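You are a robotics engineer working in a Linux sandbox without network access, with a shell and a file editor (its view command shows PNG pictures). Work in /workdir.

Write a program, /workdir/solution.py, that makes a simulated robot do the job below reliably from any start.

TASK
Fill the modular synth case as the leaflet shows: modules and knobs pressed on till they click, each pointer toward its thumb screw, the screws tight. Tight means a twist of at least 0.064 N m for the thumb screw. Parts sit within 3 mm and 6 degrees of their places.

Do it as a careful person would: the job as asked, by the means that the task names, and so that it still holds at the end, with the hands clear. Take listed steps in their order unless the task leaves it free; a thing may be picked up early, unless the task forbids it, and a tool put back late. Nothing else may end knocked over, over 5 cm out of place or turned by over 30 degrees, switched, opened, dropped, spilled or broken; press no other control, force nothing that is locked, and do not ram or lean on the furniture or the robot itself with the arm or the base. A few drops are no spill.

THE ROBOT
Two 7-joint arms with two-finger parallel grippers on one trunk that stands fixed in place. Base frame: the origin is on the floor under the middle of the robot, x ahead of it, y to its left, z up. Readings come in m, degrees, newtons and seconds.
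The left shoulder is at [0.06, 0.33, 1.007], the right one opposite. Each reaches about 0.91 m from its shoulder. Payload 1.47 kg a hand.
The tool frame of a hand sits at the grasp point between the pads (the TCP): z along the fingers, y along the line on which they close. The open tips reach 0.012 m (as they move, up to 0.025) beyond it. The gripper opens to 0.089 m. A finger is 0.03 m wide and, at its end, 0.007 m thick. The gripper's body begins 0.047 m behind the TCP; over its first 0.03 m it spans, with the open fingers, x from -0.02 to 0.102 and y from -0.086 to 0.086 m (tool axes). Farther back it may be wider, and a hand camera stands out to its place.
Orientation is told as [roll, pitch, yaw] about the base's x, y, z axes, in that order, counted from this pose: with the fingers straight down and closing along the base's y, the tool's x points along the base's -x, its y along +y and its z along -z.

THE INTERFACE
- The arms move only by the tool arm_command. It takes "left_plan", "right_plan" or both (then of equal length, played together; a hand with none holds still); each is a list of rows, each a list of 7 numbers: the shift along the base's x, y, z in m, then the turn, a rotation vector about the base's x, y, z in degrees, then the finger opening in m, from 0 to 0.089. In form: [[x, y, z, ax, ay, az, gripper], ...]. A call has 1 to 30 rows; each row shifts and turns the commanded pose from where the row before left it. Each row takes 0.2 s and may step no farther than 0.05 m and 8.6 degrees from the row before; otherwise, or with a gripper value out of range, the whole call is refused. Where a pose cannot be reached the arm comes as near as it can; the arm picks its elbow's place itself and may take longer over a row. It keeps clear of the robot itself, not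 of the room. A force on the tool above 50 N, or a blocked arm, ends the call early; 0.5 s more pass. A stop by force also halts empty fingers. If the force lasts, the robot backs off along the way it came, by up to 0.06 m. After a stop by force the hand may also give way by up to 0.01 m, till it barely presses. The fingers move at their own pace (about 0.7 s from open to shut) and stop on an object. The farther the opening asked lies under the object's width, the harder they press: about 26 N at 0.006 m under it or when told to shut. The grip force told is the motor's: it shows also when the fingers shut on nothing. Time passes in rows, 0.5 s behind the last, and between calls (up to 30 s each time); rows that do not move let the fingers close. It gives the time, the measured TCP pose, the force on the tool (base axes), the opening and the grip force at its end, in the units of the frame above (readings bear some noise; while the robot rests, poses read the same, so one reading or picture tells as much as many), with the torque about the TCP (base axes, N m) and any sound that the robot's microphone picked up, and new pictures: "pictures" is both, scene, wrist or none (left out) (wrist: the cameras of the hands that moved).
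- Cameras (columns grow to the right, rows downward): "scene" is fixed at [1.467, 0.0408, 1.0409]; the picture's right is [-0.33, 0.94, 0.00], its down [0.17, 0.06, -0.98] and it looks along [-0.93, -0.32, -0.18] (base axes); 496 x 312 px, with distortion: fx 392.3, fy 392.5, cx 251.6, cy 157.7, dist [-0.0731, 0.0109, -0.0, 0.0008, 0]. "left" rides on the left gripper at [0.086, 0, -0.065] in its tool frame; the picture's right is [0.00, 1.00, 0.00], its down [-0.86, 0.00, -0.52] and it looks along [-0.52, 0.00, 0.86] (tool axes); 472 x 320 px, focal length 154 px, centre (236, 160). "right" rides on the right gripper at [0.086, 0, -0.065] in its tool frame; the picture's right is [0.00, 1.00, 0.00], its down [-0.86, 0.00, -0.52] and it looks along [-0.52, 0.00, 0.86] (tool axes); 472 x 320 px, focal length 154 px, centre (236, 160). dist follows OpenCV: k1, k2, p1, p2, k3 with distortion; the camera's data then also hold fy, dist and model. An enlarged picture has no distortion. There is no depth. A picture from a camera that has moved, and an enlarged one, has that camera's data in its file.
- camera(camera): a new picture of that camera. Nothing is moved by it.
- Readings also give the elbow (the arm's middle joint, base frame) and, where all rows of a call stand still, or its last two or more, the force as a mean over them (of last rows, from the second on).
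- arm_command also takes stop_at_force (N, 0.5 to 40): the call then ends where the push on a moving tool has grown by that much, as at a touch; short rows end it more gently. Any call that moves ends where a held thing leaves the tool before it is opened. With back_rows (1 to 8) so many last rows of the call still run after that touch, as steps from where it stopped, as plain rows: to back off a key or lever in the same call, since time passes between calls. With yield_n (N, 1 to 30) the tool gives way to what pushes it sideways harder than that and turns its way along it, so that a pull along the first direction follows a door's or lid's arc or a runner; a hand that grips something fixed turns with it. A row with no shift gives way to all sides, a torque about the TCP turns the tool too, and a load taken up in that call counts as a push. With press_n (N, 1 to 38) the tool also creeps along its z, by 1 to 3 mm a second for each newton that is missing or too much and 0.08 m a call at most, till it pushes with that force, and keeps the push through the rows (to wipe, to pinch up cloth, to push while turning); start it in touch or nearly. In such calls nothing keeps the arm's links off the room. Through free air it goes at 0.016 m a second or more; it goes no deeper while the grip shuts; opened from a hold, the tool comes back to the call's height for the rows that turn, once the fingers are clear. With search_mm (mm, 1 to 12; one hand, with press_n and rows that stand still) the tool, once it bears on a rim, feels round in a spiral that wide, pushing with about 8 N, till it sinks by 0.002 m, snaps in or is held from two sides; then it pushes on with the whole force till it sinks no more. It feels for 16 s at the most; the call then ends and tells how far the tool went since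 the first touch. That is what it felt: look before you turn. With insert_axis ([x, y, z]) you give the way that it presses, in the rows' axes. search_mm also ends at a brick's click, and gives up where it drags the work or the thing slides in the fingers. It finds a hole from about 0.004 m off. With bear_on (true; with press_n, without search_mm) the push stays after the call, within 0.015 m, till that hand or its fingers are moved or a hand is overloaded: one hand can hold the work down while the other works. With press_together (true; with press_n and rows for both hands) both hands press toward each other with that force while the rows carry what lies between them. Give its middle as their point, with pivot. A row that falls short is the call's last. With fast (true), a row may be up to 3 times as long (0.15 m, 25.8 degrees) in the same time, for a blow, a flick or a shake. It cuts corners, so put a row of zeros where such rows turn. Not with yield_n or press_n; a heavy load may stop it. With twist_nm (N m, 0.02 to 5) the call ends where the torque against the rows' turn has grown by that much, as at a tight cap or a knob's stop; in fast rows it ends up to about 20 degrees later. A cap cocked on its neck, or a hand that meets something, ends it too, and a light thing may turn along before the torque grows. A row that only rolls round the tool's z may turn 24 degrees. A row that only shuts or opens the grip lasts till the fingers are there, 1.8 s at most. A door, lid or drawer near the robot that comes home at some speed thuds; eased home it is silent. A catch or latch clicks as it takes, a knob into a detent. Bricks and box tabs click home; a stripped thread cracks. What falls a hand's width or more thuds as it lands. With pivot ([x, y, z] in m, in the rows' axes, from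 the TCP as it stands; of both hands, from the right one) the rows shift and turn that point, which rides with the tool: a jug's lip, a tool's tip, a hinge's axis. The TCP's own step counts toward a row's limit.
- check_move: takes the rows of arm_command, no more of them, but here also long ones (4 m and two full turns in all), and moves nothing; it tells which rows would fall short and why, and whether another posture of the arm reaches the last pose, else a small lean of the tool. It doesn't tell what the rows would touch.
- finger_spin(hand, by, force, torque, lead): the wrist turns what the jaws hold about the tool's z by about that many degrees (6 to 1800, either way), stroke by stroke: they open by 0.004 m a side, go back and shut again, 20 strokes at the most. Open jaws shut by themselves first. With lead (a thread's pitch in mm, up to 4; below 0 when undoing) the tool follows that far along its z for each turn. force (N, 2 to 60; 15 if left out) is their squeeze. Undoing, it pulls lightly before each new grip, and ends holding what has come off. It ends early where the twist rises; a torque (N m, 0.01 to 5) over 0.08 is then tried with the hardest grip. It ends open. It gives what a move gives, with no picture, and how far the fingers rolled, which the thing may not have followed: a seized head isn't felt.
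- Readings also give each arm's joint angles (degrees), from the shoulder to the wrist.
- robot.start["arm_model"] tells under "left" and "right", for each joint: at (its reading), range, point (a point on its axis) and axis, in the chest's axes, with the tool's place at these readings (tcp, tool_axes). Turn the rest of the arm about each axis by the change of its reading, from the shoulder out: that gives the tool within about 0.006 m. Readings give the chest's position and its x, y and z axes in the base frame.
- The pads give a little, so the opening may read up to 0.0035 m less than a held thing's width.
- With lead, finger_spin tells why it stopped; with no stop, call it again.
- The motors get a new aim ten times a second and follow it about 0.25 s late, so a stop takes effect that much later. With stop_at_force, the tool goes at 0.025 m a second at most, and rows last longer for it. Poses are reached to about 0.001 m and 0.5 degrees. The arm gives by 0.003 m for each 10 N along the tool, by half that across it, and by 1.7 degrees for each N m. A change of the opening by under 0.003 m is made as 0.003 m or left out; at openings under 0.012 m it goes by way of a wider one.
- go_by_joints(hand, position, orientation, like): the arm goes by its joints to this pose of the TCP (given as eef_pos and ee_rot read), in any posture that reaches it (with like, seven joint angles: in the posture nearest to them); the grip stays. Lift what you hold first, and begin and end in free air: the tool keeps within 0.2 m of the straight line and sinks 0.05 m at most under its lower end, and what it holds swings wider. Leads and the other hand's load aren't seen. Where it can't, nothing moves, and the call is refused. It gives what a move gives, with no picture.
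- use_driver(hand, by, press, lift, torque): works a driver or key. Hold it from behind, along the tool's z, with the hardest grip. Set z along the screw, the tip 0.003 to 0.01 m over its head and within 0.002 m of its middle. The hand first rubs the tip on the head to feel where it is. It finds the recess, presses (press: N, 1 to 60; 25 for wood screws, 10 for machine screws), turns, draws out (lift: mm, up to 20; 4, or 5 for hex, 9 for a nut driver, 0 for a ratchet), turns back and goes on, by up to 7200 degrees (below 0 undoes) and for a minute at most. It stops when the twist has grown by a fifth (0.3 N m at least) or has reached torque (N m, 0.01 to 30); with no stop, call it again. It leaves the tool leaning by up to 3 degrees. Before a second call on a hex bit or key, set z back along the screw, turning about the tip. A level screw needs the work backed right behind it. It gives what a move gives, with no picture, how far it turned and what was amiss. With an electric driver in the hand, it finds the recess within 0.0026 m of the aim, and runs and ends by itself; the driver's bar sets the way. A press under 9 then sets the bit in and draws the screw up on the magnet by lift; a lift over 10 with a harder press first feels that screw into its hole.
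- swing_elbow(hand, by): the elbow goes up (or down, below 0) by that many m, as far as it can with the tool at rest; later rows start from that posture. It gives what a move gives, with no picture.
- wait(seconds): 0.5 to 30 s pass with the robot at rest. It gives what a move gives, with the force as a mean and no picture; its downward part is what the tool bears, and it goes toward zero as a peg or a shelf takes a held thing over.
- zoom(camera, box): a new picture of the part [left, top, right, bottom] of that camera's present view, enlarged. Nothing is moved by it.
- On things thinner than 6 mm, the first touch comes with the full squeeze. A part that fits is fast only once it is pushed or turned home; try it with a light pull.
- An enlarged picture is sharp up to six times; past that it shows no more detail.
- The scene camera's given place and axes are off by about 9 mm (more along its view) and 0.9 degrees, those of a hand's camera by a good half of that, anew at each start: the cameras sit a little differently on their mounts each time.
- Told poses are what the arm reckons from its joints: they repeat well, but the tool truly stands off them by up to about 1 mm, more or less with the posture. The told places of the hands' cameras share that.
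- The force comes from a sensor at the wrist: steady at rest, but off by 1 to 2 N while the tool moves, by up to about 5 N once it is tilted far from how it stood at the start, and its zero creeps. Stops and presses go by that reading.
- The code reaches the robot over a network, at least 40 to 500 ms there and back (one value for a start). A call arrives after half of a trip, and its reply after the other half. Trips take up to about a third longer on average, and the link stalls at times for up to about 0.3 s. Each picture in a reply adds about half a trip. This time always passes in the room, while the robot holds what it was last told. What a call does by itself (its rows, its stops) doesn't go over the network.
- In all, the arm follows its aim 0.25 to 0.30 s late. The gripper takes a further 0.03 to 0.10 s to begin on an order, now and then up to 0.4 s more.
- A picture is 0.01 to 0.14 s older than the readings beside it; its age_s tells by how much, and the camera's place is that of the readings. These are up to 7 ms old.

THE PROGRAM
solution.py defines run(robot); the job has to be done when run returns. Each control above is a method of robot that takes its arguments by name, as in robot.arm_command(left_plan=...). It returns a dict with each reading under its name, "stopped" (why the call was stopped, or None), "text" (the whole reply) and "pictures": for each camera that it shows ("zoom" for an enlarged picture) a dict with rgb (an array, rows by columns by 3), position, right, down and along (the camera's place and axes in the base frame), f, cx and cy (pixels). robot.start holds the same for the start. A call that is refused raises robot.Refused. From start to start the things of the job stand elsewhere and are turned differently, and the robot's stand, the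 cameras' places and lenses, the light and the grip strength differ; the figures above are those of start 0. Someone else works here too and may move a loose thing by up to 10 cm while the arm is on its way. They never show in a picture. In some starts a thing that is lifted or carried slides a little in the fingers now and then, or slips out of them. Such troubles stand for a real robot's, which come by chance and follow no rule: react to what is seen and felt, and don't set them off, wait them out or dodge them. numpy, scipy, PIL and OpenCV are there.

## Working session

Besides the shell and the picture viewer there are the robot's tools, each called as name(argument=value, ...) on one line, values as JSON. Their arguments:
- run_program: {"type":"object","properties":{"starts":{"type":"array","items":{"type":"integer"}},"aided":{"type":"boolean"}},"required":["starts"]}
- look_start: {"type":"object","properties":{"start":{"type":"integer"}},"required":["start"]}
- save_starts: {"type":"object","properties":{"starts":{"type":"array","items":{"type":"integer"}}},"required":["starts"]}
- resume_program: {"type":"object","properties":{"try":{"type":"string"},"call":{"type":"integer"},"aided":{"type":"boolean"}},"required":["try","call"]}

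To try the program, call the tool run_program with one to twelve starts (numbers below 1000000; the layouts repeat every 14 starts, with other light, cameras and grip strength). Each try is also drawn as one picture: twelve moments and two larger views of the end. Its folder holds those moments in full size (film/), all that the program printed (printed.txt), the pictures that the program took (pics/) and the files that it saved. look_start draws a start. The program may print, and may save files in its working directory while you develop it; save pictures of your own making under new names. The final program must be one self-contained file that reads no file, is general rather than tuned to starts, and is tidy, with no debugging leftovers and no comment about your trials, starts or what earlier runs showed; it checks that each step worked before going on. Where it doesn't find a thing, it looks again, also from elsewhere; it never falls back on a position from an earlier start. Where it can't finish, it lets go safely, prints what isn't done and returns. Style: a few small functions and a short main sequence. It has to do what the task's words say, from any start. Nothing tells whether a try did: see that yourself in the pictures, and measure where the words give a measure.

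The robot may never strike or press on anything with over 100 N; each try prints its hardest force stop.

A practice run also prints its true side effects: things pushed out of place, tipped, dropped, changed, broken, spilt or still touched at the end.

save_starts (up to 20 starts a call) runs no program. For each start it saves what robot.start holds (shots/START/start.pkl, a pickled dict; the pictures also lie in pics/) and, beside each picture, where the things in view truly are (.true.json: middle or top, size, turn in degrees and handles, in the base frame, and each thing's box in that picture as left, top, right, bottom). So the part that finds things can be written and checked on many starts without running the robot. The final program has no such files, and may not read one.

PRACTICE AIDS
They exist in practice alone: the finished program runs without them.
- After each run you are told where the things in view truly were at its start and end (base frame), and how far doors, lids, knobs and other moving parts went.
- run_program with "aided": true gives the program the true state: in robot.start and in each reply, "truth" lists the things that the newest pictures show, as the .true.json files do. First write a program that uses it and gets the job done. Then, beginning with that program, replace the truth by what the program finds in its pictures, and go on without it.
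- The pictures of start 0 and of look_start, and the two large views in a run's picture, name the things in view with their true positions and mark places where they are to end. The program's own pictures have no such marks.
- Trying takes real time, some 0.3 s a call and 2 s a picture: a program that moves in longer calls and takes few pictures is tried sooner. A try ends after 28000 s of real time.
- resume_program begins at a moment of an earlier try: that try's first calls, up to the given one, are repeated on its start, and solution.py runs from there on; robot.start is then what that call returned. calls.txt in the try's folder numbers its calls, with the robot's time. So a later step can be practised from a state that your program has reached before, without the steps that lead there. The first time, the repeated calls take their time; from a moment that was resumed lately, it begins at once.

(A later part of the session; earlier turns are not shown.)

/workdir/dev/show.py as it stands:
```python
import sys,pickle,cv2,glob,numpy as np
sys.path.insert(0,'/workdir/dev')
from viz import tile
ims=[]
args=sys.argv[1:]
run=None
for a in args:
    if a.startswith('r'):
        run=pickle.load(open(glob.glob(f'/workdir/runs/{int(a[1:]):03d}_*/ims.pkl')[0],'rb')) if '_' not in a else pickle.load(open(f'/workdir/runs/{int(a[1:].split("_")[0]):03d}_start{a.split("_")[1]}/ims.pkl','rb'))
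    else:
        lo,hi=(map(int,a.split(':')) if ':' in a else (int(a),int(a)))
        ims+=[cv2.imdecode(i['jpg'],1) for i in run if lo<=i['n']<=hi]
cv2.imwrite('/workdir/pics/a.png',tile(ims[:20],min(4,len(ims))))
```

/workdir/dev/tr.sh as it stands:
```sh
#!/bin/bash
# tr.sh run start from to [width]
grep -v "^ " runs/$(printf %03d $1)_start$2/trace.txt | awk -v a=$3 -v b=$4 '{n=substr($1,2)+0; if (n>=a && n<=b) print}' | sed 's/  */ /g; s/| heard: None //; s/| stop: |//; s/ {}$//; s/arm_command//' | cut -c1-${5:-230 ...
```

```bash
cd /workdir && dev/tr.sh 19 9 383 437 330; echo; dev/tr.sh 19 10 325 400 330
```

```text
[383 t709] fit 69 case 0.97 [ 716.6 -277.2 751.2] d [ 2. -0.1 -1.2 0.3 0.5 -0.2]
[383 t709] fasten screw 1 q [ -8. 16. 13. 115. -6. 35. 4.]
[383 t709] locate oscillator q [ -8. 16. 13. 115. -6. 35. 4.]
[385 t712] fit 70 oscillator 0.94 [ 762.1 -277.2 763. ] d [-0.1 0.3 -0.4 0.6 -1.8 0.2]
[385 t712] locate screw 1 q [ -6. 26. 12. 101. -8. 38. 5.]
[387 t714] fit 71 screw 1 0.96 [ 550.6 -359.8 747.6] d [-1. -0.2 0.1 0.1 0. -0.6]
[387 t714] plan screw 1 w16 c0.67 t0@144 > t1@169 oscillator [ 763. -333.3 796.3] True 0.4s
[391 t721] fit 72 screw 1 0.95 [ 550.4 -359.9 747.9] d [-0.3 -0.1 0.3 -0.1 0. -0. ]
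[397 t731] fit 73 screw 1 held 0.86 [ 762.8 -332.7 793.7] d [-0.2 0.1 -0.2 0.4 0.1 -0.6]
[399 t732] fit 74 oscillator 0.74 [ 759.7 -275.7 762.7] d [-2.4 1.6 -0.2 0. -0.3 0.1]
[400 t732] fit 75 screw 1 held 0.86 [ 762.7 -332.7 795.5] d [-0. 0. -0. 0.1 -0. -0.4]
[403 t737] *  {'stop_at_force': 3} | stop: stopped in row 5 : touch F [0.1, 0.5, 0.2] T [-0.1, -0.01, 0.0] p [0.7608, -0.3311, 0.8056] w 0.0158 q [-3.7, 60.2, 7.6, 51.7, -7.4, 68.9, 1.7]
[404 t754] *  {'press_n': 8, 'search_mm': 3, 'insert_axis': [0, 0, -1]} | stop: F [5.1, -0.1, 5.9] T [-0.12, -0.15, -0.01] p [0.7602, -0.3319, 0.8031] w 0.0158 q [-3.7, 58.9, 7.3, 54.6, -7.1, 66.5, 0.9] {'the right tool went since the first touch': [-0.001, -0.0006, -0.0021]}
[405 t774] * finger_spin {'hand': 'right', 'by': 1800, 'lead': 0.7, 'torque': 0.1} | stop: the grip shut on nothing F [0.1, 0.5, 0.1] T [-0.09, 0.03, 0.0] p [0.7564, -0.3306, 0.7997] w 0.0 q [-3.4, 60.4, 7.0, 52.1, -6.8, 69.3, -8.5] {'fingers rolled': 170.0, 'strokes': 2}
[405 t774] let_go q [-3. 60. 7. 52. -7. 69. -8.]
[406 t775] *  {'yield_n': 2} | stop: F [0.0, 0.6, 0.2] T [-0.1, 0.0, 0.01] p [0.7564, -0.3306, 0.7997] w 0.0 q [-3.4, 60.4, 7.0, 52.1, -6.8, 69.3, -8.5]
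[408 t777] locate screw 1 q [-3. 59. 7. 51. -7. 72. -9.]
[411 t783] fit 76 screw 1 0.19 [ 755.9 -330.8 774.2] d [ 0.3 -0.1 -0. 0. 0.1 0.1]
[413 t786] fit 77 screw 1 0.22 [ 755.4 -331.6 774.2] d [-0.2 -0.9 0. 0.2 0. -0. ]
[413 t786] locate oscillator q [-18. 30. 17. 97. -11. 40. -56.]
[415 t789] fit 78 oscillator 0.88 [ 761. -277. 766.6] d [ 1.3 -1.3 3.8 1.6 0.3 -0.9]
[417 t791] fit 79 screw 1 0.24 [ 755.9 -332.8 776.5] d [-0.2 -0.5 0. 0.1 0. 0.2]
[419 t795] fit 80 screw 1 0.22 [ 755.9 -331.4 776.4] d [-0.2 0.9 -0. -0.1 -0.1 -0.2]
[419 t795] search screw 1 q [-18. 30. 16. 97. -11. 40. -56.]
[419 t795] survey q [-18. 30. 16. 97. -11. 40. -56.]
[431 t810] * go_by_joints {'hand': 'right', 'position': [0.5728503345616008, 0.0853394580928927, 1.062], 'orientation': [0.0, 34.999999999999986, -140.99999999999997], 'like': [39.00565602578013, 11.673807134514318, 0.00030136074292160463, 101.3777597700502, 0.0022362577869347363, 31.95584554530289, -0.0036158093280054884]} | st
[437 t828] fit 81 screw 1 0.57 [ 828.3 -480.4 736.7] d [ -1.7 -5.4 -2.5 49.1 96.2 -98.4]
[437 t828] fasten screw 2 q [ -0. 47. -15. 76. 15. 44. -8.]
[437 t828] locate noise q [ -0. 47. -15. 76. 15. 44. -8.]

[325 t845] fit 67 screw 2 0.71 [ 739.9 -164.8 772. ] d [ 0.1 0.1 0.2 0. 0. -0.1]
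[325 t845] fasten screw 3 q [ 9. 27. 5. 102. -4. 36. 2.]
[325 t845] locate filter q [ 9. 27. 5. 102. -4. 36. 2.]
[327 t848] fit 68 filter 0.77 [ 697.5 -222.3 766. ] d [-0.7 0. 3.7 0.4 -0.6 -0.1]
[327 t848] locate screw 3 q [ 6. 16. 4. 116. -2. 32. 2.]
[329 t851] fit 69 screw 3 0.72 [ 488.7 -371.7 747.5] d [ 0. 0.2 0.2 -0.1 -0. 0.2]
[329 t851] plan screw 3 w16 c0.67 t0@-39 > t2@25 filter [ 750.8 -208.4 800.9] True 0.3s
[335 t860] fit 70 screw 3 0.92 [ 488.7 -371.5 747.7] d [-0.1 0.2 0.2 -0. 0. 0.5]
[341 t871] fit 71 screw 3 held 0.86 [ 751.3 -208.2 804.2] d [-0.8 -0.2 0. 0.1 0.5 -0.5]
[343 t873] fit 72 filter 0.73 [ 698.6 -222.2 765.7] d [ 1.1 0.1 -0.3 -0. 0.1 -0.3]
[344 t873] fit 73 screw 3 held 0.88 [ 751.5 -208.3 799.4] d [ 0. 0. -0. 0. -0. 0.8]
[347 t878] *  {'stop_at_force': 3} | stop: stopped in row 6 : touch F [1.3, 1.3, 0.4] T [-0.18, 0.19, 0.02] p [0.7534, -0.208, 0.8047] w 0.016 q [8.5, 58.2, 2.5, 55.7, -1.7, 64.5, -3.6]
[348 t939] * finger_spin {'hand': 'right', 'by': 1800, 'lead': 0.7, 'torque': 0.1} | stop: F [1.1, 1.0, 0.0] T [-0.14, 0.17, 0.02] p [0.7507, -0.2062, 0.8032] w 0.0248 q [22.6, 59.5, -24.0, 57.3, 22.9, 65.3, 156.5] {'fingers rolled': 1070.0, 'strokes': 7}
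[349 t1006] * finger_spin {'hand': 'right', 'by': 1800, 'lead': 0.7, 'torque': 0.1} | stop: F [1.2, 0.9, 0.2] T [-0.13, 0.19, 0.03] p [0.7513, -0.2049, 0.8026] w 0.0248 q [22.7, 59.7, -24.0, 57.2, 22.8, 65.1, 157.1] {'fingers rolled': 1080.0, 'strokes': 7}
[350 t1035] * finger_spin {'hand': 'right', 'by': 1800, 'lead': 0.7, 'torque': 0.1} | stop: the grip shut on nothing F [1.1, 1.3, 0.5] T [-0.19, 0.19, 0.03] p [0.7521, -0.2054, 0.7995] w 0.0 q [7.1, 58.3, 6.0, 56.5, -6.0, 63.8, -10.7] {'fingers rolled': 180.0, 'strokes': 2}
[350 t1035] let_go q [ 7. 58. 6. 56. -6. 64. -11.]
[351 t1036] *  {'yield_n': 2} | stop: F [1.5, 1.4, 0.5] T [-0.21, 0.23, 0.03] p [0.7521, -0.2054, 0.7995] w 0.0 q [7.1, 58.3, 6.0, 56.5, -6.0, 63.8, -10.7]
[353 t1038] locate screw 3 q [ 7. 57. 6. 56. -6. 66. -11.]
[356 t1042] fit 74 screw 3 0.16 [ 752.6 -205.2 774.3] d [ 0.6 0.5 0. -0.1 0.1 -0.1]
[358 t1046] fit 75 screw 3 0.21 [ 751.3 -205.8 774.2] d [-0.8 -0.2 -0. -0. -0.1 0.3]
[358 t1046] locate filter q [ -6. 32. 16. 95. -11. 40. -57.]
[360 t1049] fit 76 filter 0.79 [ 697.5 -222.3 766. ] d [-1.1 -0.1 0.3 0.1 -0.2 0.2]
[362 t1051] fit 77 screw 3 0.23 [ 750.2 -205.3 774.8] d [-0.7 0.2 -0. -0. -0.1 0.2]
[364 t1055] fit 78 screw 3 0.22 [ 751.2 -205.8 774.8] d [ 0.3 -0.3 0. 0. 0.1 0. ]
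[364 t1055] search screw 3 q [ -7. 31. 17. 95. -12. 40. -56.]
[364 t1055] survey q [ -7. 31. 17. 95. -12. 40. -56.]
[381 t1088] fit 79 screw 3 0.45 [ 965.5 -523. 736.3] d [ 15.5 24.6 -2.6 -112.5 22.6 -111.2]
[383 t1092] fit 80 screw 3 0.53 [ 658. -281.1 778.6] d [ 5.5 -8.5 2.7 44.1 90.3 78.2]
[385 t1098] * go_by_joints {'hand': 'right', 'position': [0.6071827905610347, -0.31180163117358783, 0.8811344374733794], 'orientation': [13.064313429508294, 7.435472226131857, -113.60443417652412], 'like': [1.5362546268680612, 11.703728466394109, 0.1663117655882323, 122.5038397119283, 1.8698081025729496, 30.84399398742331, -65.3
[386 t1098] fit 81 screw 3 0.43 [ 651.7 -278. 775.8] d [-0.8 -5.4 -0.1 -0. -0. 9.5]
[388 t1102] fit 82 screw 3 0.41 [ 612.1 -104.6 778.6] d [ 4.6 0.5 2.6 -90.9 10.3 -30.2]
[390 t1105] fit 83 screw 3 0.39 [602.3 -92.9 775.9] d [-5.2 12.2 -0. 0. 0. 90.6]
[392 t1110] fit 84 screw 3 0.51 [ 960.5 -485.4 736.3] d [ 5.5 2.2 0. -0. -0.1 -115.2]
[394 t1113] fit 85 screw 3 0.40 [ 960.4 -490.3 736.3] d [ 5.4 -2.7 0. -0. 0. 157.6]
[396 t1119] fit 86 screw 3 no candidate
[398 t1124] * go_by_joints {'hand': 'right', 'position': [0.41349332981971226, -0.5355225828008128, 0.8417094298541202], 'orientation': [13.064313429508282, 7.4354722261318695, -144.44880488944796], 'like': [-30.136673623421416, -6.5449242650290085, -0.0892047027122053, 153.15919936423512, 3.982449952561923, 18.48588438471566, -
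[399 t1124] fit 87 screw 3 no candidate
[399 t1124] !! TROUBLE the screw 3 was not found
[399 t1124] recover q [-27. -7. -3. 153. 3. 18. -68.]
[400 t1126] let_go q [-27. -6. -3. 153. 3. 18. -68.]
```

```bash
cd /workdir && python dev/show.py r19_9 69:76 r19_10 60:64 r19_10 68:74
```

```text
(no output)
```

View /workdir/pics/a.png

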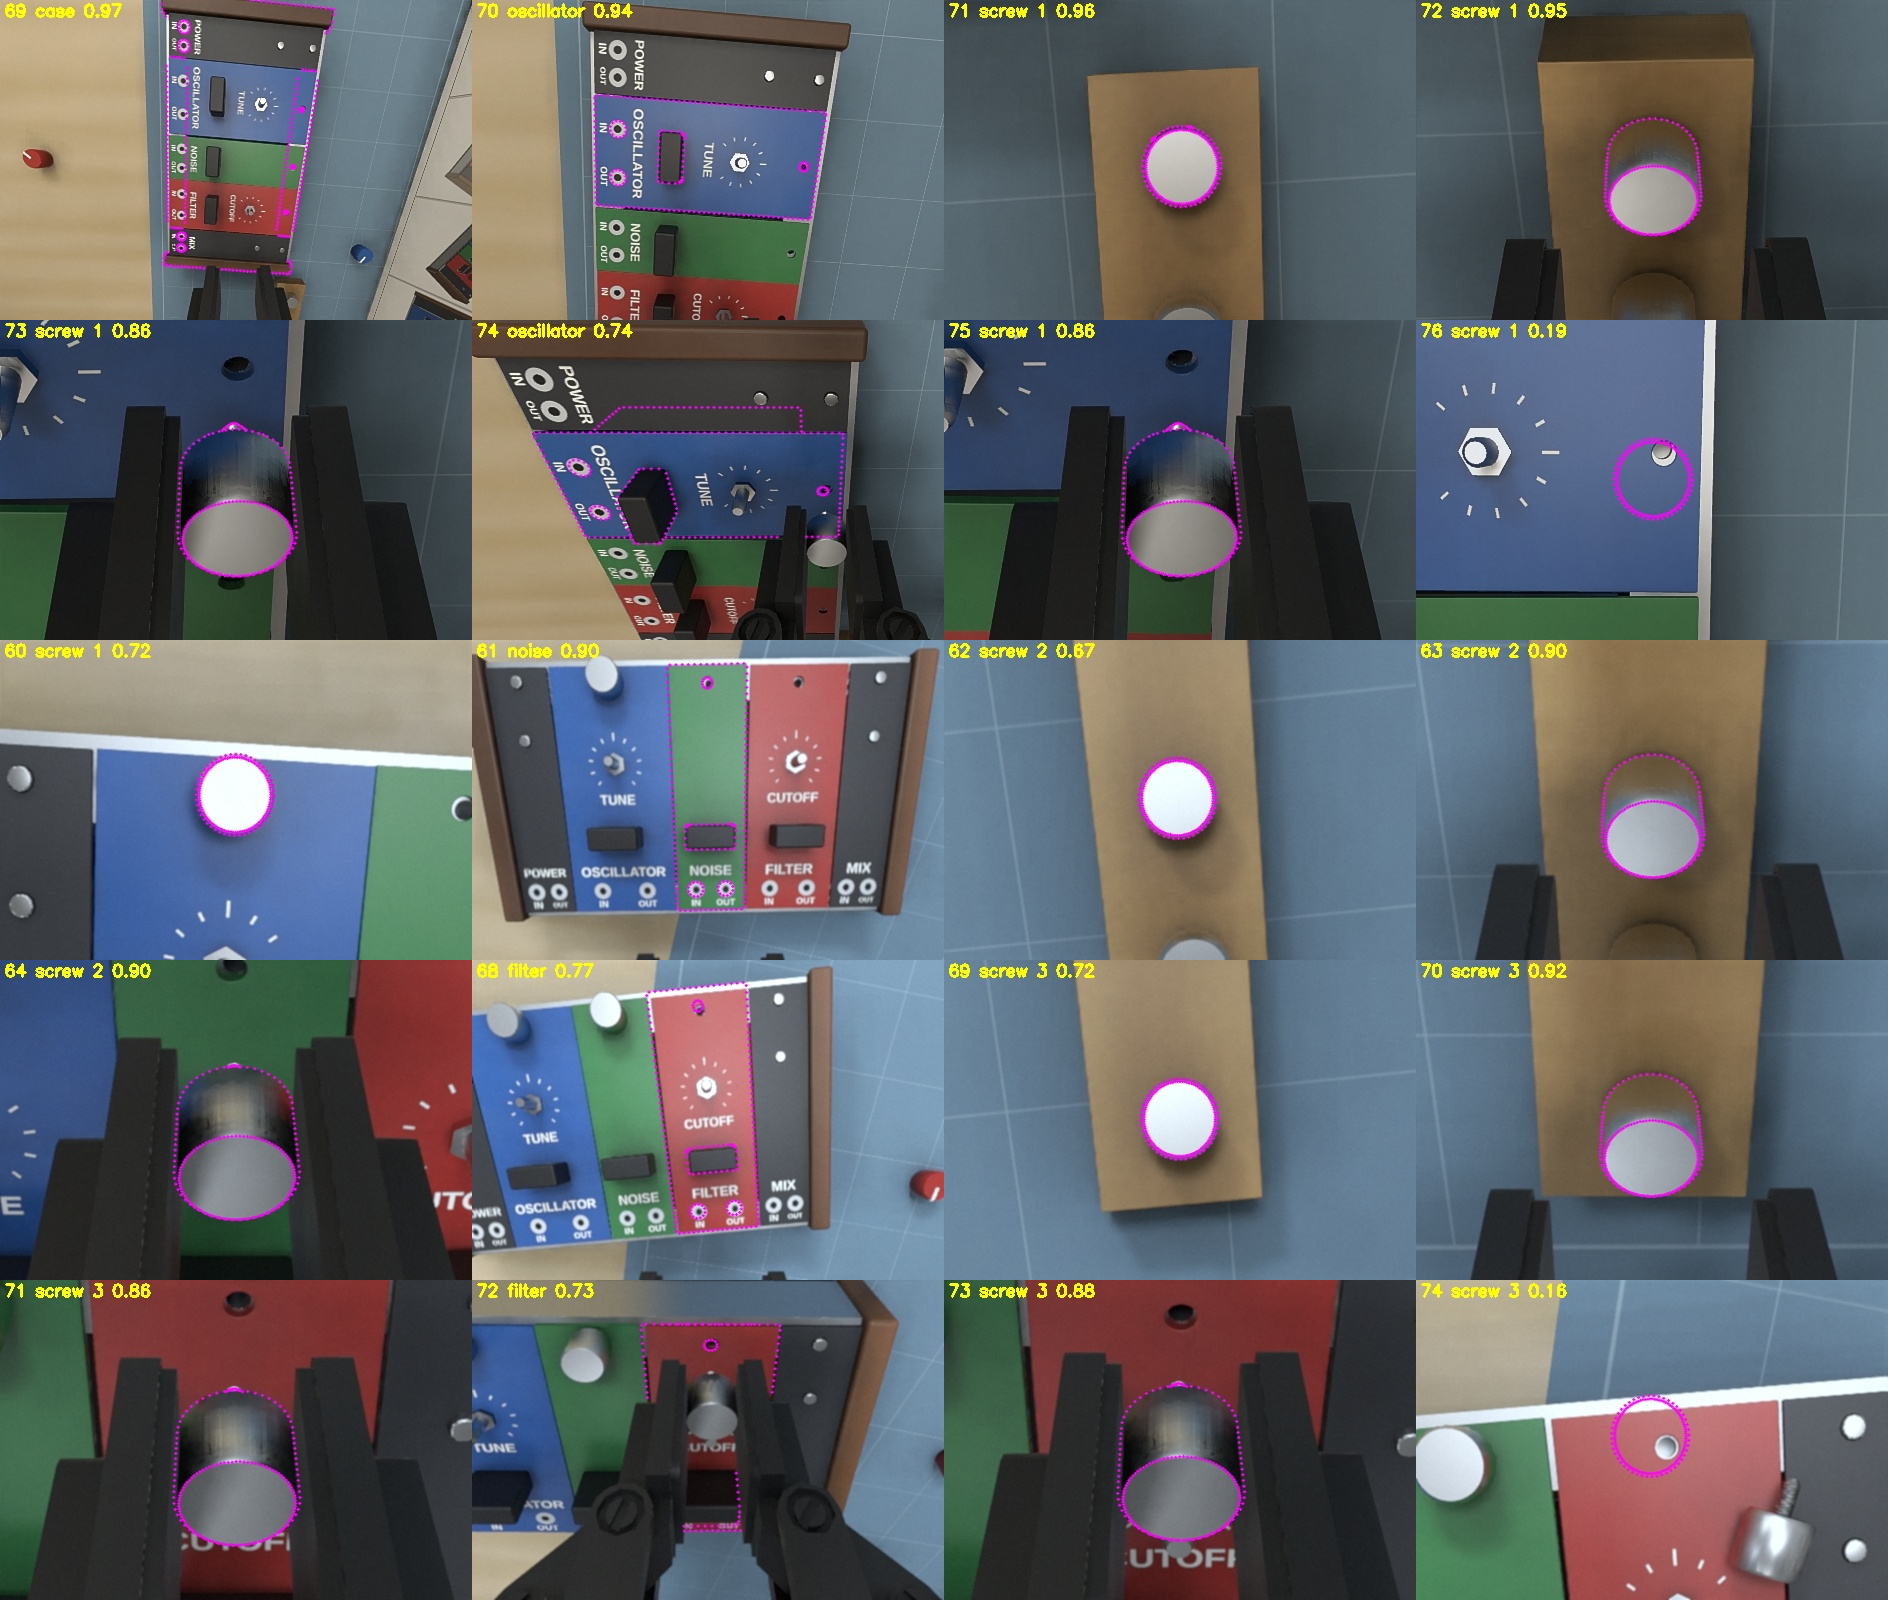

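```bash
cd /workdir && for s in 13 4 12; do tail -1 runs/019_start$s/printed.txt | cut -c1-500; done; n=$(grep -m1 "snap_on blue" runs/019_start13/trace.txt | sed 's/\[\([0-9]*\).*/\1/'); dev/tr.sh 19 13 $n 900 200 | grep -v "yield_n\|let_go\|locate" | head -64; grep -h finger_spin runs/019_start{4,12,13}/trace.txt | sed 's/.*stop: //; s/| heard//; s/ T \[.*{/ {/' | cut -c1-200 | head -12
```

```text
troubles: ['[39] a move was stopped in row 5 : the held thing left the tool', '[78] the noise is no longer where it was', '[120] a move was stopped in row 4 : the held thing left the tool', '[202] a move was stopped in row 26 : the held thing left the tool', '[470] the blue knob did not click', '[502] the blue knob did not click', '[533] the blue knob did not click'] clock 1473.8 calls 601
troubles: ['[134] a move was stopped in row 1 : the held thing left the tool', '[412] the blue knob did not click'] clock 1281.1 calls 474
troubles: None clock 1055.4 calls 373
[447 t1185] fit 90 screw 3 0.91 [ 743.4 -158.2 773.3] d [ 0.1 -0.2 0.1 0.1 0.1 0.5]
[447 t1185] snap_on blue knob q [ 10. 28. 5. 100. -4. 37. 2.]
[449 t1187] fit 91 oscillator 0.97 [ 669.7 -242.4 762.4] d [-0.5 -1. -0.6 -0.1 0.4 0.3]
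[451 t1189] fit 92 blue knob 0.75 [ 733.6 -344.5 737.5] d [ 1. 0.6 -0.1 0. -0. 5.1]
[451 t1189] plan blue knob w20 c0.75 t0@17 > t0@149 oscillator [ 666.8 -233.9 798.7] True 1.2s
[455 t1199] fit 93 blue knob 0.89 [ 733.4 -344.8 737.8] d [-0.2 -0.3 0.3 -0.1 0. 0.8]
[461 t1211] fit 94 blue knob held 0.94 [ 664. -225.6 811.2] d [ 0.1 0.1 -0.8 0.6 0.2 0.6]
[464 t1214] fit 95 oscillator 0.84 [ 669.9 -241.5 762.5] d [ 0.2 0.9 0.1 -0. -0. 0.1]
[465 t1214] fit 96 blue knob held 0.94 [ 664.3 -225.8 803.7] d [-0. 0. -0. -0. -0. -0.6]
[467 t1218] *  {'stop_at_force': 3} | stop: stopped in row 7 : touch F [0.3, 0.3, -0.1] T [-0.1, 0.0, 0.0] p [0.6672, -0.2326, 0.8014] w 0.02 q [19.4, 39.4, -12.6, 90.1, 9.3, 51.7, 74.4]
[468 t1220] *  {'stop_at_force': 25} | stop: stopped in row 7 : touch F [-0.3, 0.4, 1.2] T [-0.09, 0.04, 0.0] p [0.6677, -0.2331, 0.7954] w 0.02 q [19.2, 40.0, -12.5, 90.1, 9.4, 51.0, 74.2]
[469 t1226] *  {'press_n': 32, 'search_mm': 3, 'insert_axis': [0, 0, -1]} | stop: stopped in row 2 : it sank and bears again, or is held from two sides F [0.2, 0.3, 0.8] T [-0.07, 0.04, 0.0] p [0.6665
[470 t1228] *  {'stop_at_force': 32} | stop: stopped in row 6 : touch F [-1.5, 0.0, 3.0] T [-0.09, 0.08, 0.02] p [0.6675, -0.2336, 0.7952] w 0.02 q [18.7, 39.8, -12.1, 90.6, 9.9, 50.5, 73.1]
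[470 t1228] !! TROUBLE the blue knob did not click
[470 t1228] recover q [ 19. 40. -12. 91. 10. 50. 73.]
[475 t1240] *  {'stop_at_force': 3} | stop: stopped in row 10 : touch F [0.3, 0.4, 0.0] T [-0.07, 0.04, 0.0] p [0.7327, -0.3364, 0.7553] w 0.02 q [-10.8, 56.4, 16.0, 69.0, -15.4, 56.7, -89.0]
[478 t1244] snap_on blue knob q [-11. 54. 16. 69. -15. 59. -89.]
[481 t1249] fit 97 oscillator 0.97 [ 669.9 -242.3 762.5] d [ 0.1 -0.8 -0.1 0.2 0.2 0.2]
[483 t1251] fit 98 blue knob 0.81 [ 733.4 -345.6 737.5] d [-0. -0.3 2.2 0.2 -0.1 -1.2]
[483 t1251] plan blue knob w20 c0.75 t0@-7 > t0@144 oscillator [ 667.1 -234. 798.8] True 0.4s
[487 t1259] fit 99 blue knob 0.93 [ 733.6 -345.6 737.7] d [ 0.1 -0.1 0.2 -0.1 -0. 0.5]
[493 t1272] fit 100 blue knob held 0.97 [ 663.6 -225.3 811.6] d [0.1 0.1 0.3 0.6 0.4 1.6]
[495 t1273] fit 101 oscillator 0.76 [ 669.7 -241.6 762.7] d [-0.2 0.7 0.2 -0.1 -0.1 0. ]
[496 t1273] fit 102 blue knob held 0.82 [ 663.8 -226. 804.1] d [ -0. -0. 0.1 -0.1 0.1 -24.4]
[499 t1279] *  {'stop_at_force': 3} | stop: stopped in row 7 : touch F [0.3, 0.6, -0.1] T [-0.06, 0.07, 0.0] p [0.6696, -0.2312, 0.8001] w 0.02 q [15.0, 39.1, -7.1, 90.4, 5.3, 50.3, 53.8]
[500 t1281] *  {'stop_at_force': 25} | stop: stopped in row 7 : touch F [-1.5, 0.3, 3.0] T [-0.08, 0.09, 0.01] p [0.6705, -0.2317, 0.7955] w 0.02 q [14.9, 39.7, -7.1, 90.2, 5.4, 49.9, 53.6]
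[501 t1288] *  {'press_n': 32, 'search_mm': 3, 'insert_axis': [0, 0, -1]} | stop: stopped in row 2 : it sank and bears again, or is held from two sides F [-0.7, 0.2, 2.2] T [-0.03, 0.09, 0.02] p [0.66
[502 t1290] *  {'stop_at_force': 32} | stop: stopped in row 7 : touch F [-0.5, -0.1, 2.5] T [-0.05, 0.09, 0.0] p [0.6706, -0.2317, 0.7955] w 0.02 q [14.8, 40.0, -7.0, 89.5, 5.4, 50.7, 53.2]
[502 t1290] !! TROUBLE the blue knob did not click
[502 t1290] recover q [15. 40. -7. 90. 5. 51. 53.]
[507 t1302] *  {'stop_at_force': 3} | stop: stopped in row 9 : touch F [0.5, 0.4, -0.3] T [-0.08, 0.05, 0.0] p [0.7295, -0.3383, 0.7554] w 0.02 q [-13.9, 56.7, 20.5, 69.5, -19.6, 57.5, -109.4]
[510 t1306] snap_on blue knob q [ -14. 54. 21. 70. -19. 60. -110.]
[513 t1311] fit 103 oscillator 0.97 [ 670. -242.5 762.3] d [ 0.3 -0.9 -0.3 -0.1 0.1 -0.2]
[515 t1313] fit 104 blue knob 0.76 [ 736.4 -344.6 737.5] d [ 2.9 1.4 1. 0. 0.1 23.4]
[515 t1313] plan blue knob w20 c0.75 t0@44 > t0@162 oscillator [ 667.2 -234.1 798.7] True 0.4s
[519 t1323] fit 105 blue knob 0.90 [ 736.5 -345.3 737.6] d [ 0.1 -0.7 0.2 -0.1 -0. 0.5]
[525 t1336] fit 106 blue knob held 0.98 [ 663.9 -224.7 813.4] d [0.1 0. 0.4 1.5 0.5 0.6]
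[527 t1338] fit 107 oscillator 0.76 [ 669.7 -241.6 762.7] d [-0.3 0.9 0.3 -0.1 -0.1 0.1]
[528 t1338] fit 108 blue knob held 0.84 [ 664.5 -225.7 803. ] d [ 0. 0. -0.1 -0.4 -0.2 -15.6]
[530 t1342] *  {'stop_at_force': 3} | stop: stopped in row 7 : touch F [0.4, 0.5, 0.3] T [-0.07, 0.08, 0.0] p [0.6683, -0.2313, 0.8001] w 0.02 q [15.9, 39.3, -8.0, 89.9, 5.4, 51.2, 61.8]
[531 t1343] *  {'stop_at_force': 25} | stop: stopped in row 7 : touch F [-0.4, 0.1, 1.1] T [-0.03, 0.08, 0.01] p [0.6695, -0.232, 0.7955] w 0.02 q [15.8, 39.9, -8.0, 89.8, 5.5, 50.8, 61.7]
[532 t1350] *  {'press_n': 32, 'search_mm': 3, 'insert_axis': [0, 0, -1]} | stop: stopped in row 2 : it sank and bears again, or is held from two sides F [-0.1, 0.1, 2.5] T [-0.05, 0.15, 0.01] p [0.66
[533 t1352] *  {'stop_at_force': 32} | stop: stopped in row 7 : touch F [-0.6, 0.6, 2.5] T [-0.05, 0.09, 0.01] p [0.6694, -0.2324, 0.7953] w 0.02 q [15.3, 39.8, -7.6, 89.9, 6.0, 50.6, 60.6]
[533 t1352] !! TROUBLE the blue knob did not click
[533 t1352] recover q [15. 40. -8. 90. 6. 51. 61.]
[539 t1366] *  {'stop_at_force': 3} | stop: stopped in row 10 : touch F [0.6, 0.2, 0.2] T [-0.06, 0.06, 0.01] p [0.7306, -0.3389, 0.7556] w 0.02 q [-15.6, 58.2, 23.7, 67.7, -22.3, 59.4, -124.7]
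[542 t1369] snap_on blue knob q [ -16. 56. 24. 68. -22. 62. -125.]
[545 t1375] fit 109 oscillator 0.97 [ 669.8 -242.3 762.3] d [ 0. -0.7 -0.3 0.1 0.2 0. ]
[547 t1377] fit 110 blue knob 0.72 [ 737.5 -344.7 737.5] d [ 1. 0.5 1. -0.1 -0.2 15.7]
[547 t1377] plan blue knob w20 c0.75 t0@-10 > t0@164 oscillator [ 664. -225.4 798.7] True 0.4s
[551 t1385] fit 111 blue knob 0.93 [ 736.6 -344.4 737.8] d [-0.9 0.3 0.4 -0. 0.1 0.2]
[557 t1398] * go_by_joints {'hand': 'right', 'position': [0.6640026085255174, -0.2253785552018632, 0.8316297142444082], 'orientation': [-0.18312711895844433, 0.39436721455115215, -40.417629712141526],
[558 t1398] fit 112 blue knob held 0.97 [ 663.7 -225.7 813.4] d [-0. -0.1 0.5 -0.7 0.1 -0.9]
[561 t1401] fit 113 oscillator 0.94 [ 670.6 -242.8 762.6] d [ 0.8 -0.5 0.3 -0.2 -0.1 0. ]
[562 t1401] fit 114 blue knob held 1.00 [ 664.1 -225.6 804. ] d [-0. -0. 0. -0.2 -0.2 -0.8]
[565 t1405] *  {'stop_at_force': 3} | stop: stopped in row 5 : touch F [0.3, 0.3, -0.3] T [-0.04, 0.05, 0.0] p [0.665, -0.2257, 0.8089] w 0.02 q [7.8, 38.2, 2.2, 89.7, -0.9, 52.8, -131.1]
[566 t1413] *  {'press_n': 25, 'search_mm': 3, 'insert_axis': [0, 0, -1]} | stop: stopped in row 2 : it sank and bears again, or is held from two sides | heard: snap F [0.9, 0.7, 0.2] T [-0.11, 0.1, -
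[572 t1423] fit 115 blue knob 0.72 [ 664.1 -225.4 777.2] d [ 0. 0.5 0.4 -0.1 0. 1.5]
[572 t1423] snap_on red knob q [ 28. 12. -18. 123. 7. 30. -5.]
[574 t1425] fit 116 filter 0.97 [ 761.5 -210.8 761.6] d [ 1.3 0.7 -0.5 -0.1 0.1 -0. ]
[576 t1429] fit 117 red knob 0.93 [ 424.7 -404.4 737.6] d [-0.4 0.7 0. 0. -0. 19.1]
[576 t1429] plan red knob w20 c0.75 t0@73 > t0@55 filter [ 755.5 -194. 797.9] True 1.2s
[578 t1434] * go_by_joints {'hand': 'right', 'position': [0.4246786672404179, -0.4044171439529641, 0.8387924028277753], 'orientation': [-0.005740888428371658, 0.002006972095209689, -178.0802338230761]
[583 t1440] fit 118 red knob 0.93 [ 424.4 -404.8 737.8] d [-0.2 -0.4 0.2 -0. 0. 0.4]
 : None F [0.2, 0.1, -0.2] {'fingers rolled': 1070.0, 'strokes': 7}
 : None F [0.4, -0.1, -0.2] {'fingers rolled': 1080.0, 'strokes': 7}
the twist at the wrist rose to the torque asked for : None F [0.3, 0.0, -0.1] {'fingers rolled': 2.0, 'strokes': 2}
 : None F [0.5, 0.3, 0.0] {'fingers rolled': 1080.0, 'strokes': 7}
the twist at the wrist rose to the torque asked for : None F [0.8, -0.1, 0.4] {'fingers rolled': 1030.0, 'strokes': 8}
 : None F [0.5, 0.2, 0.5] {'fingers rolled': 1070.0, 'strokes': 7}
 : None F [0.6, 0.2, 0.7] {'fingers rolled': 1080.0, 'strokes': 7}
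the twist at the wrist rose to the torque asked for : None F [0.8, 0.2, 0.6] {'fingers rolled': 2.0, 'strokes': 2}
 : None F [0.3, 0.6, 0.6] {'fingers rolled': 1070.0, 'strokes': 7}
 : None F [-0.1, 0.5, 0.6] {'fingers rolled': 1080.0, 'strokes': 7}
the twist at the wrist rose to the torque asked for : None F [0.2, 0.7, 0.6] {'fingers rolled': 1.0, 'strokes': 2}
 : None F [-0.1, 1.1, 0.5] {'fingers rolled': 1070.0, 'strokes': 7}
```

```bash
cd /workdir && python dev/show.py r19_13 94:96 100:103 106:108 112:115 120:123; n=$(grep -m1 "snap_on blue" runs/019_start4/trace.txt | sed 's/\[\([0-9]*\).*/\1/'); dev/tr.sh 19 4 $n 900 200 | grep  "plan\|held\|stop:" | grep -v yield| head -40; grep -h "plan .* knob" runs/01[5-9]*/trace.txt | cut -c1-100
```

```text
[393 t1141] plan blue knob w20 c0.75 t0@-23 > t0@117 oscillator [664.8 -73.4 799. ] True 1.3s
[404 t1162] fit 81 blue knob held 0.94 [673.5 -70.9 813. ] d [ 0. 0. 0.1 0.3 1.3 -0.8]
[407 t1164] fit 83 blue knob held 0.96 [673.5 -71.2 804. ] d [ 0. 0. -0.1 0.2 -0.3 0. ]
[409 t1169] *  {'stop_at_force': 3} | stop: stopped in row 7 : touch F [0.5, 0.3, 1.3] T [-0.02, 0.07, 0.01] p [0.6645, -0.0733, 0.8004] w 0.0201 q [20.3, 47.1, 4.0, 76.0, -4.0, 56.8, 11.1]
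[410 t1171] *  {'stop_at_force': 25} | stop: stopped in row 7 : touch F [1.6, 0.4, 1.1] T [0.01, 0.05, 0.01] p [0.6662, -0.0733, 0.796] w 0.0201 q [20.3, 47.6, 4.0, 75.9, -4.1, 56.1, 11.2]
[411 t1179] *  {'press_n': 32, 'search_mm': 3, 'insert_axis': [0, 0, -1]} | stop: stopped in row 2 : it sank and bears again, or is held from two sides F [0.2, 0.0, 3.1] T [-0.03, 0.14, 0.02] p [0.666
[412 t1181] *  {'stop_at_force': 32} | stop: stopped in row 7 : touch F [-0.8, -0.7, 3.7] T [0.01, 0.06, 0.01] p [0.6667, -0.0731, 0.7954] w 0.0201 q [20.4, 47.8, 3.9, 75.7, -4.2, 56.1, 11.1]
[417 t1191] *  {'stop_at_force': 3} | stop: stopped in row 9 : touch F [0.4, 0.3, 1.1] T [0.0, 0.07, 0.01] p [0.5461, -0.2381, 0.7553] w 0.0201 q [6.1, 24.7, 4.6, 123.4, -4.4, 31.5, -14.7]
[425 t1202] plan blue knob w20 c0.75 t0@-24 > t0@49 oscillator [673.4 -71.7 798.6] True 0.5s
[435 t1221] fit 87 blue knob held 0.94 [674.3 -71.6 812. ] d [-0.1 0.1 0.5 1.5 1.4 0. ]
[438 t1223] fit 89 blue knob held 0.95 [673. -71.8 803.5] d [-0.1 0. -0.4 -0.7 -0.6 -0.5]
[441 t1229] *  {'stop_at_force': 3} | stop: stopped in row 6 : touch F [2.4, 0.5, -0.1] T [-0.01, 0.05, 0.01] p [0.6732, -0.0714, 0.8035] w 0.0196 q [23.3, 48.6, -0.4, 72.6, -0.4, 58.3, 69.8]
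[442 t1232] *  {'stop_at_force': 25} | stop: stopped in row 7 : touch | heard: snap F [0.8, -0.4, -1.2] T [-0.01, 0.05, 0.04] p [0.6736, -0.0714, 0.7976] w 0.0196 q [23.4, 49.0, -0.5, 73.0, -0.4, 57.3
[452 t1246] plan red knob w20 c0.75 t0@52 > t0@23 filter [ 695.8 -165.2 798.6] True 1.2s
[462 t1265] fit 94 red knob held 0.96 [ 696.4 -164.6 812.6] d [ 0. -0. 0.2 -0.3 0.5 0.2]
[465 t1267] fit 96 red knob held 0.97 [ 695.7 -165.6 803.4] d [-0.1 -0. 0. -0.2 0.4 -0.1]
[467 t1271] *  {'stop_at_force': 3} | stop: stopped in row 7 : touch F [0.6, 0.0, 1.1] T [0.01, 0.09, 0.02] p [0.6956, -0.1657, 0.8006] w 0.0196 q [7.3, 46.7, 10.1, 77.5, -8.6, 55.4, -9.5]
[468 t1273] *  {'stop_at_force': 25} | stop: stopped in row 6 : touch | heard: snap F [2.1, 0.5, -3.1] T [0.07, -0.03, 0.04] p [0.6961, -0.1655, 0.7976] w 0.0196 q [7.3, 46.9, 10.1, 77.6, -8.6, 55.0, 
[132 t374] plan red knob w20 c0.75 t10@34 > t10@-14 filter [725.4 -27.5 799.4] True 0.5s
[320 t1055] plan blue knob w20 c0.75 t0@78 > t1@35 oscillator [ 752.6 -172.   800.9] True 0.5s
[350 t1102] plan red knob w20 c0.75 t0@93 > t0@121 filter [ 658.3 -155.6  798. ] True 0.4s
[228 t405] plan red knob w20 c0.75 t0@85 > t0@0 table [543.6 -91.3 757. ] True 0.5s
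[357 t1024] plan blue knob w20 c0.75 t0@62 > t1@-6 oscillator [ 710.5 -183.5  798.9] True 0.4s
[385 t1066] plan red knob w20 c0.75 t0@46 > t1@-7 filter [ 706.1 -280.   798.6] True 0.2s
[420 t1126] plan red knob w20 c0.75 t0@86 > t1@-10 filter [ 706.4 -280.   798.8] True 0.2s
[459 t1194] plan red knob w20 c0.75 t0@64 > t1@-11 filter [ 706.3 -279.4  798.7] True 0.2s
[318 t965] plan blue knob w20 c0.75 t0@55 > t1@-1 oscillator [532.3  67.4 799.8] True 1.3s
[349 t1018] plan red knob w20 c0.75 t0@-17 > t1@158 filter [623.9  35.5 799.4] True 1.2s
[451 t1189] plan blue knob w20 c0.75 t0@17 > t0@149 oscillator [ 666.8 -233.9  798.7] True 1.2s
[483 t1251] plan blue knob w20 c0.75 t0@-7 > t0@144 oscillator [ 667.1 -234.   798.8] True 0.4s
[515 t1313] plan blue knob w20 c0.75 t0@44 > t0@162 oscillator [ 667.2 -234.1  798.7] True 0.4s
[547 t1377] plan blue knob w20 c0.75 t0@-10 > t0@164 oscillator [ 664.  -225.4  798.7] True 0.4s
[576 t1429] plan red knob w20 c0.75 t0@73 > t0@55 filter [ 755.5 -194.   797.9] True 1.2s
[393 t1141] plan blue knob w20 c0.75 t0@-23 > t0@117 oscillator [664.8 -73.4 799. ] True 1.3s
[425 t1202] plan blue knob w20 c0.75 t0@-24 > t0@49 oscillator [673.4 -71.7 798.6] True 0.5s
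[452 t1246] plan red knob w20 c0.75 t0@52 > t0@23 filter [ 695.8 -165.2  798.6] True 1.2s
[497 t1176] plan blue knob w20 c0.75 t0@122 > t2@116 oscillator [ 761.4 -297.   801.3] True 1.3s
[526 t1218] plan red knob w20 c0.75 t0@49 > t1@-35 filter [ 665.2 -295.2  799.1] True 1.2s
```

View /workdir/pics/a.png

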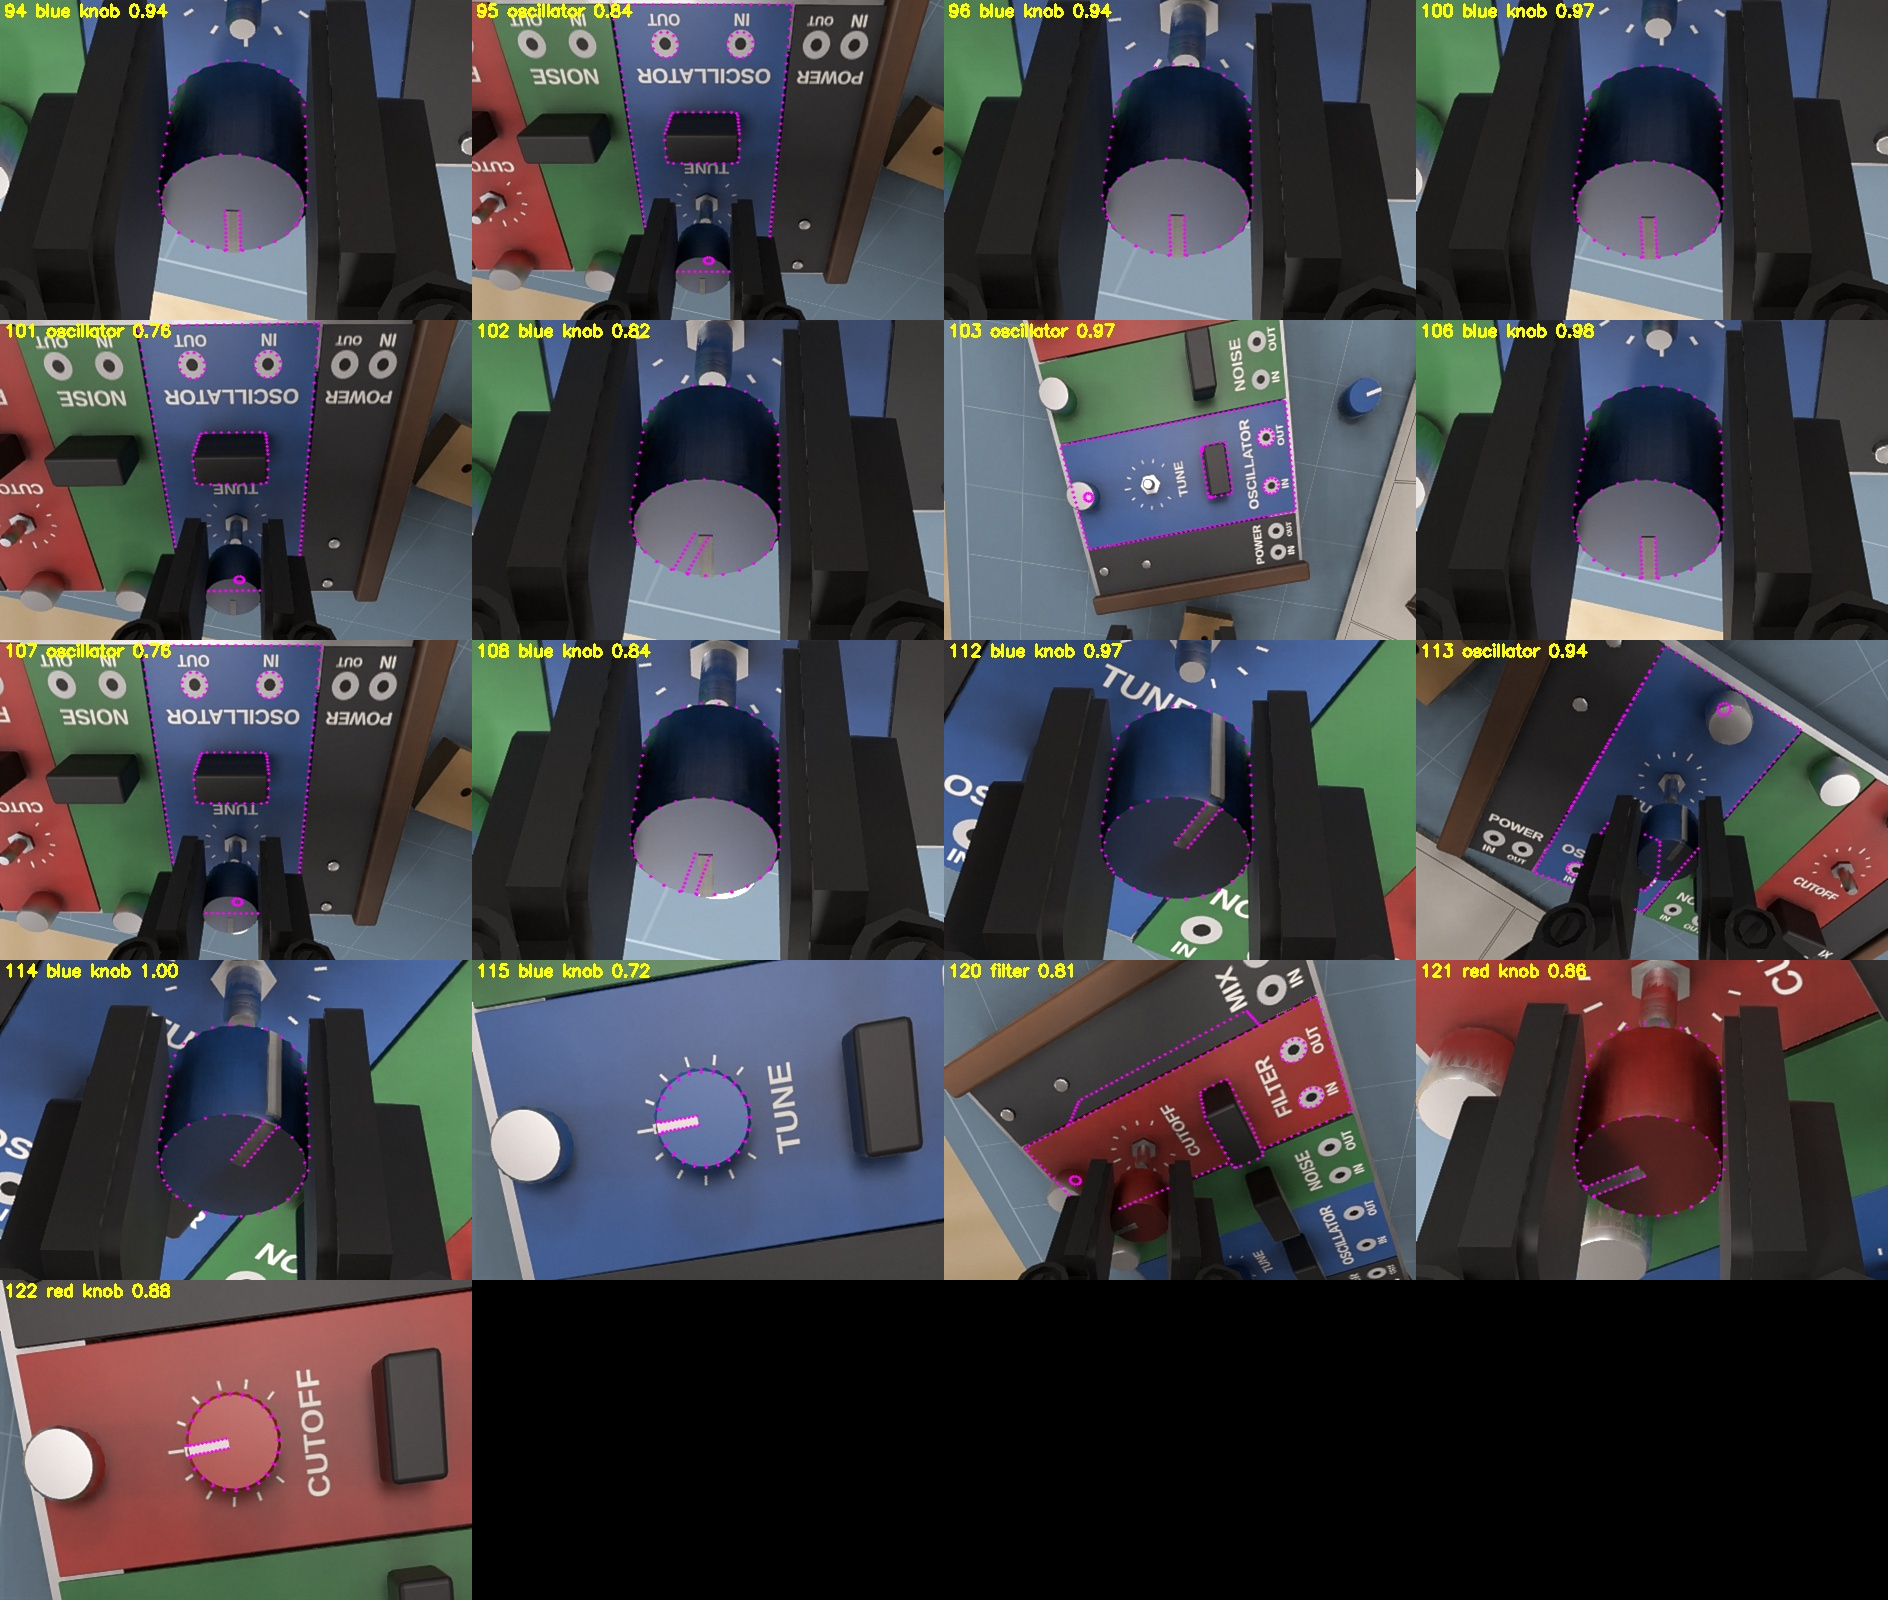

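```bash
cd /workdir && sed -n 1,44p dev/e10.py; tail -3 runs/019_start12/calls.txt; cat runs/018_start2/calls.txt | head -3; tail -30 runs/018_start2/solution.py | head -5; cat build.sh
```

```text
import pickle
np.set_printoptions(precision=0, suppress=True, linewidth=220)
def by_joints(arm, T, q):
    rot = Rotation.from_matrix(T[:3, :3] * (-1, 1, -1)).as_euler('xyz', degrees=True)
    t = arm.clock
    try:
        r = arm.do('go_by_joints', hand='right', position=(T[:3, 3] / 1000).tolist(), orientation=rot.tolist(), like=q.tolist())
        arm.clock = r['clock']
        print('  joints', q, '->', arm.joints, f'{r["clock"] - t:.1f}s', r['stopped'], gap(arm.tool, T).round(1).tolist(), r['text'][:150].replace('\n', ' '))
    except arm.robot.Refused as e:
        print('  refused', e)

def run(robot):
    arm = Arm(robot); arm.clock = 0
    shoulder = arm.linkage.shoulder
    step = (np.array([.35, .45, 1.1]) - arm.robot.start['left_eef_pos']) / 16
    arm.robot.arm_command(left_plan=[[*step.tolist(), 0, 0, 0, WIDEST / 1000]] * 16)
    arm.places['table'] = shift(z=730)
    arm.follow(pose(put(shift(*shoulder) @ turn(Z, 21), (480, 0, 55)), arm.tool[:3, :3]))
    home = shift(525, -200, 900) @ lean(15, 0)
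    arm.travel(home); arm.clock = arm.follow(rest=1)['clock']
    print('home', arm.joints, arm.linkage.solve(home[None])[0])
    by_joints(arm, home, arm.linkage.solve(home[None])[0][0])
    log = []
    for az, roll in ((-90, 0), (-60, 0), (-45, 0), (-30, 0)):
        T = shift(525, -200, 900) @ lean(az, 75, roll)
        (q,), ok = arm.linkage.solve(T[None])
        if q[5] < 0:
            (q,), ok = arm.linkage.solve(T[None], q * (1, 1, 1, 1, 1, -1, 1) + (0, 0, 0, 0, -180, 0, 180))
        print(az, 'plan', q, ok)
        t = np.linspace(0, 1, 17)[:, None]
        qs = arm.joints + t * (q - arm.joints)
        for P, qq in zip(arm.linkage.forward(qs)[0][1:], qs[1:]):
            r = arm.follow(P); log.append((az, qq, arm.joints, arm.tool))
        arm.clock = arm.follow(T, rest=2)['clock']
        print('  by rows', arm.joints, gap(arm.tool, T))
        by_joints(arm, T, q)
        arm.follow(shift(z=-60) @ T, pace=8, rest=2); print('  down', arm.joints)
        arm.follow(rest=20); print('  rest', arm.joints)
        arm.clock = arm.follow(T, pace=8, rest=2)['clock']; print('  up', arm.joints)
        by_joints(arm, home, arm.linkage.solve(home[None])[0][0])
    pickle.dump(log, open('log.pkl', 'wb'))
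371 1052.7 s arm_command
372 1055.4 s arm_command
373 1055.5 s zoom
1 3.9 s arm_command
2 5.5 s arm_command
3 11.2 s arm_command
def run(robot):
    arm = Arm(robot); arm.clock = 0
    shoulder = arm.linkage.shoulder
    step = (np.array([.35, .45, 1.1]) - arm.robot.start['left_eef_pos']) / 16
    arm.robot.arm_command(left_plan=[[*step.tolist(), 0, 0, 0, WIDEST / 1000]] * 16)
#!/bin/bash
# usage: build.sh extra files...
cat src/*.py "$@" > solution.py
```

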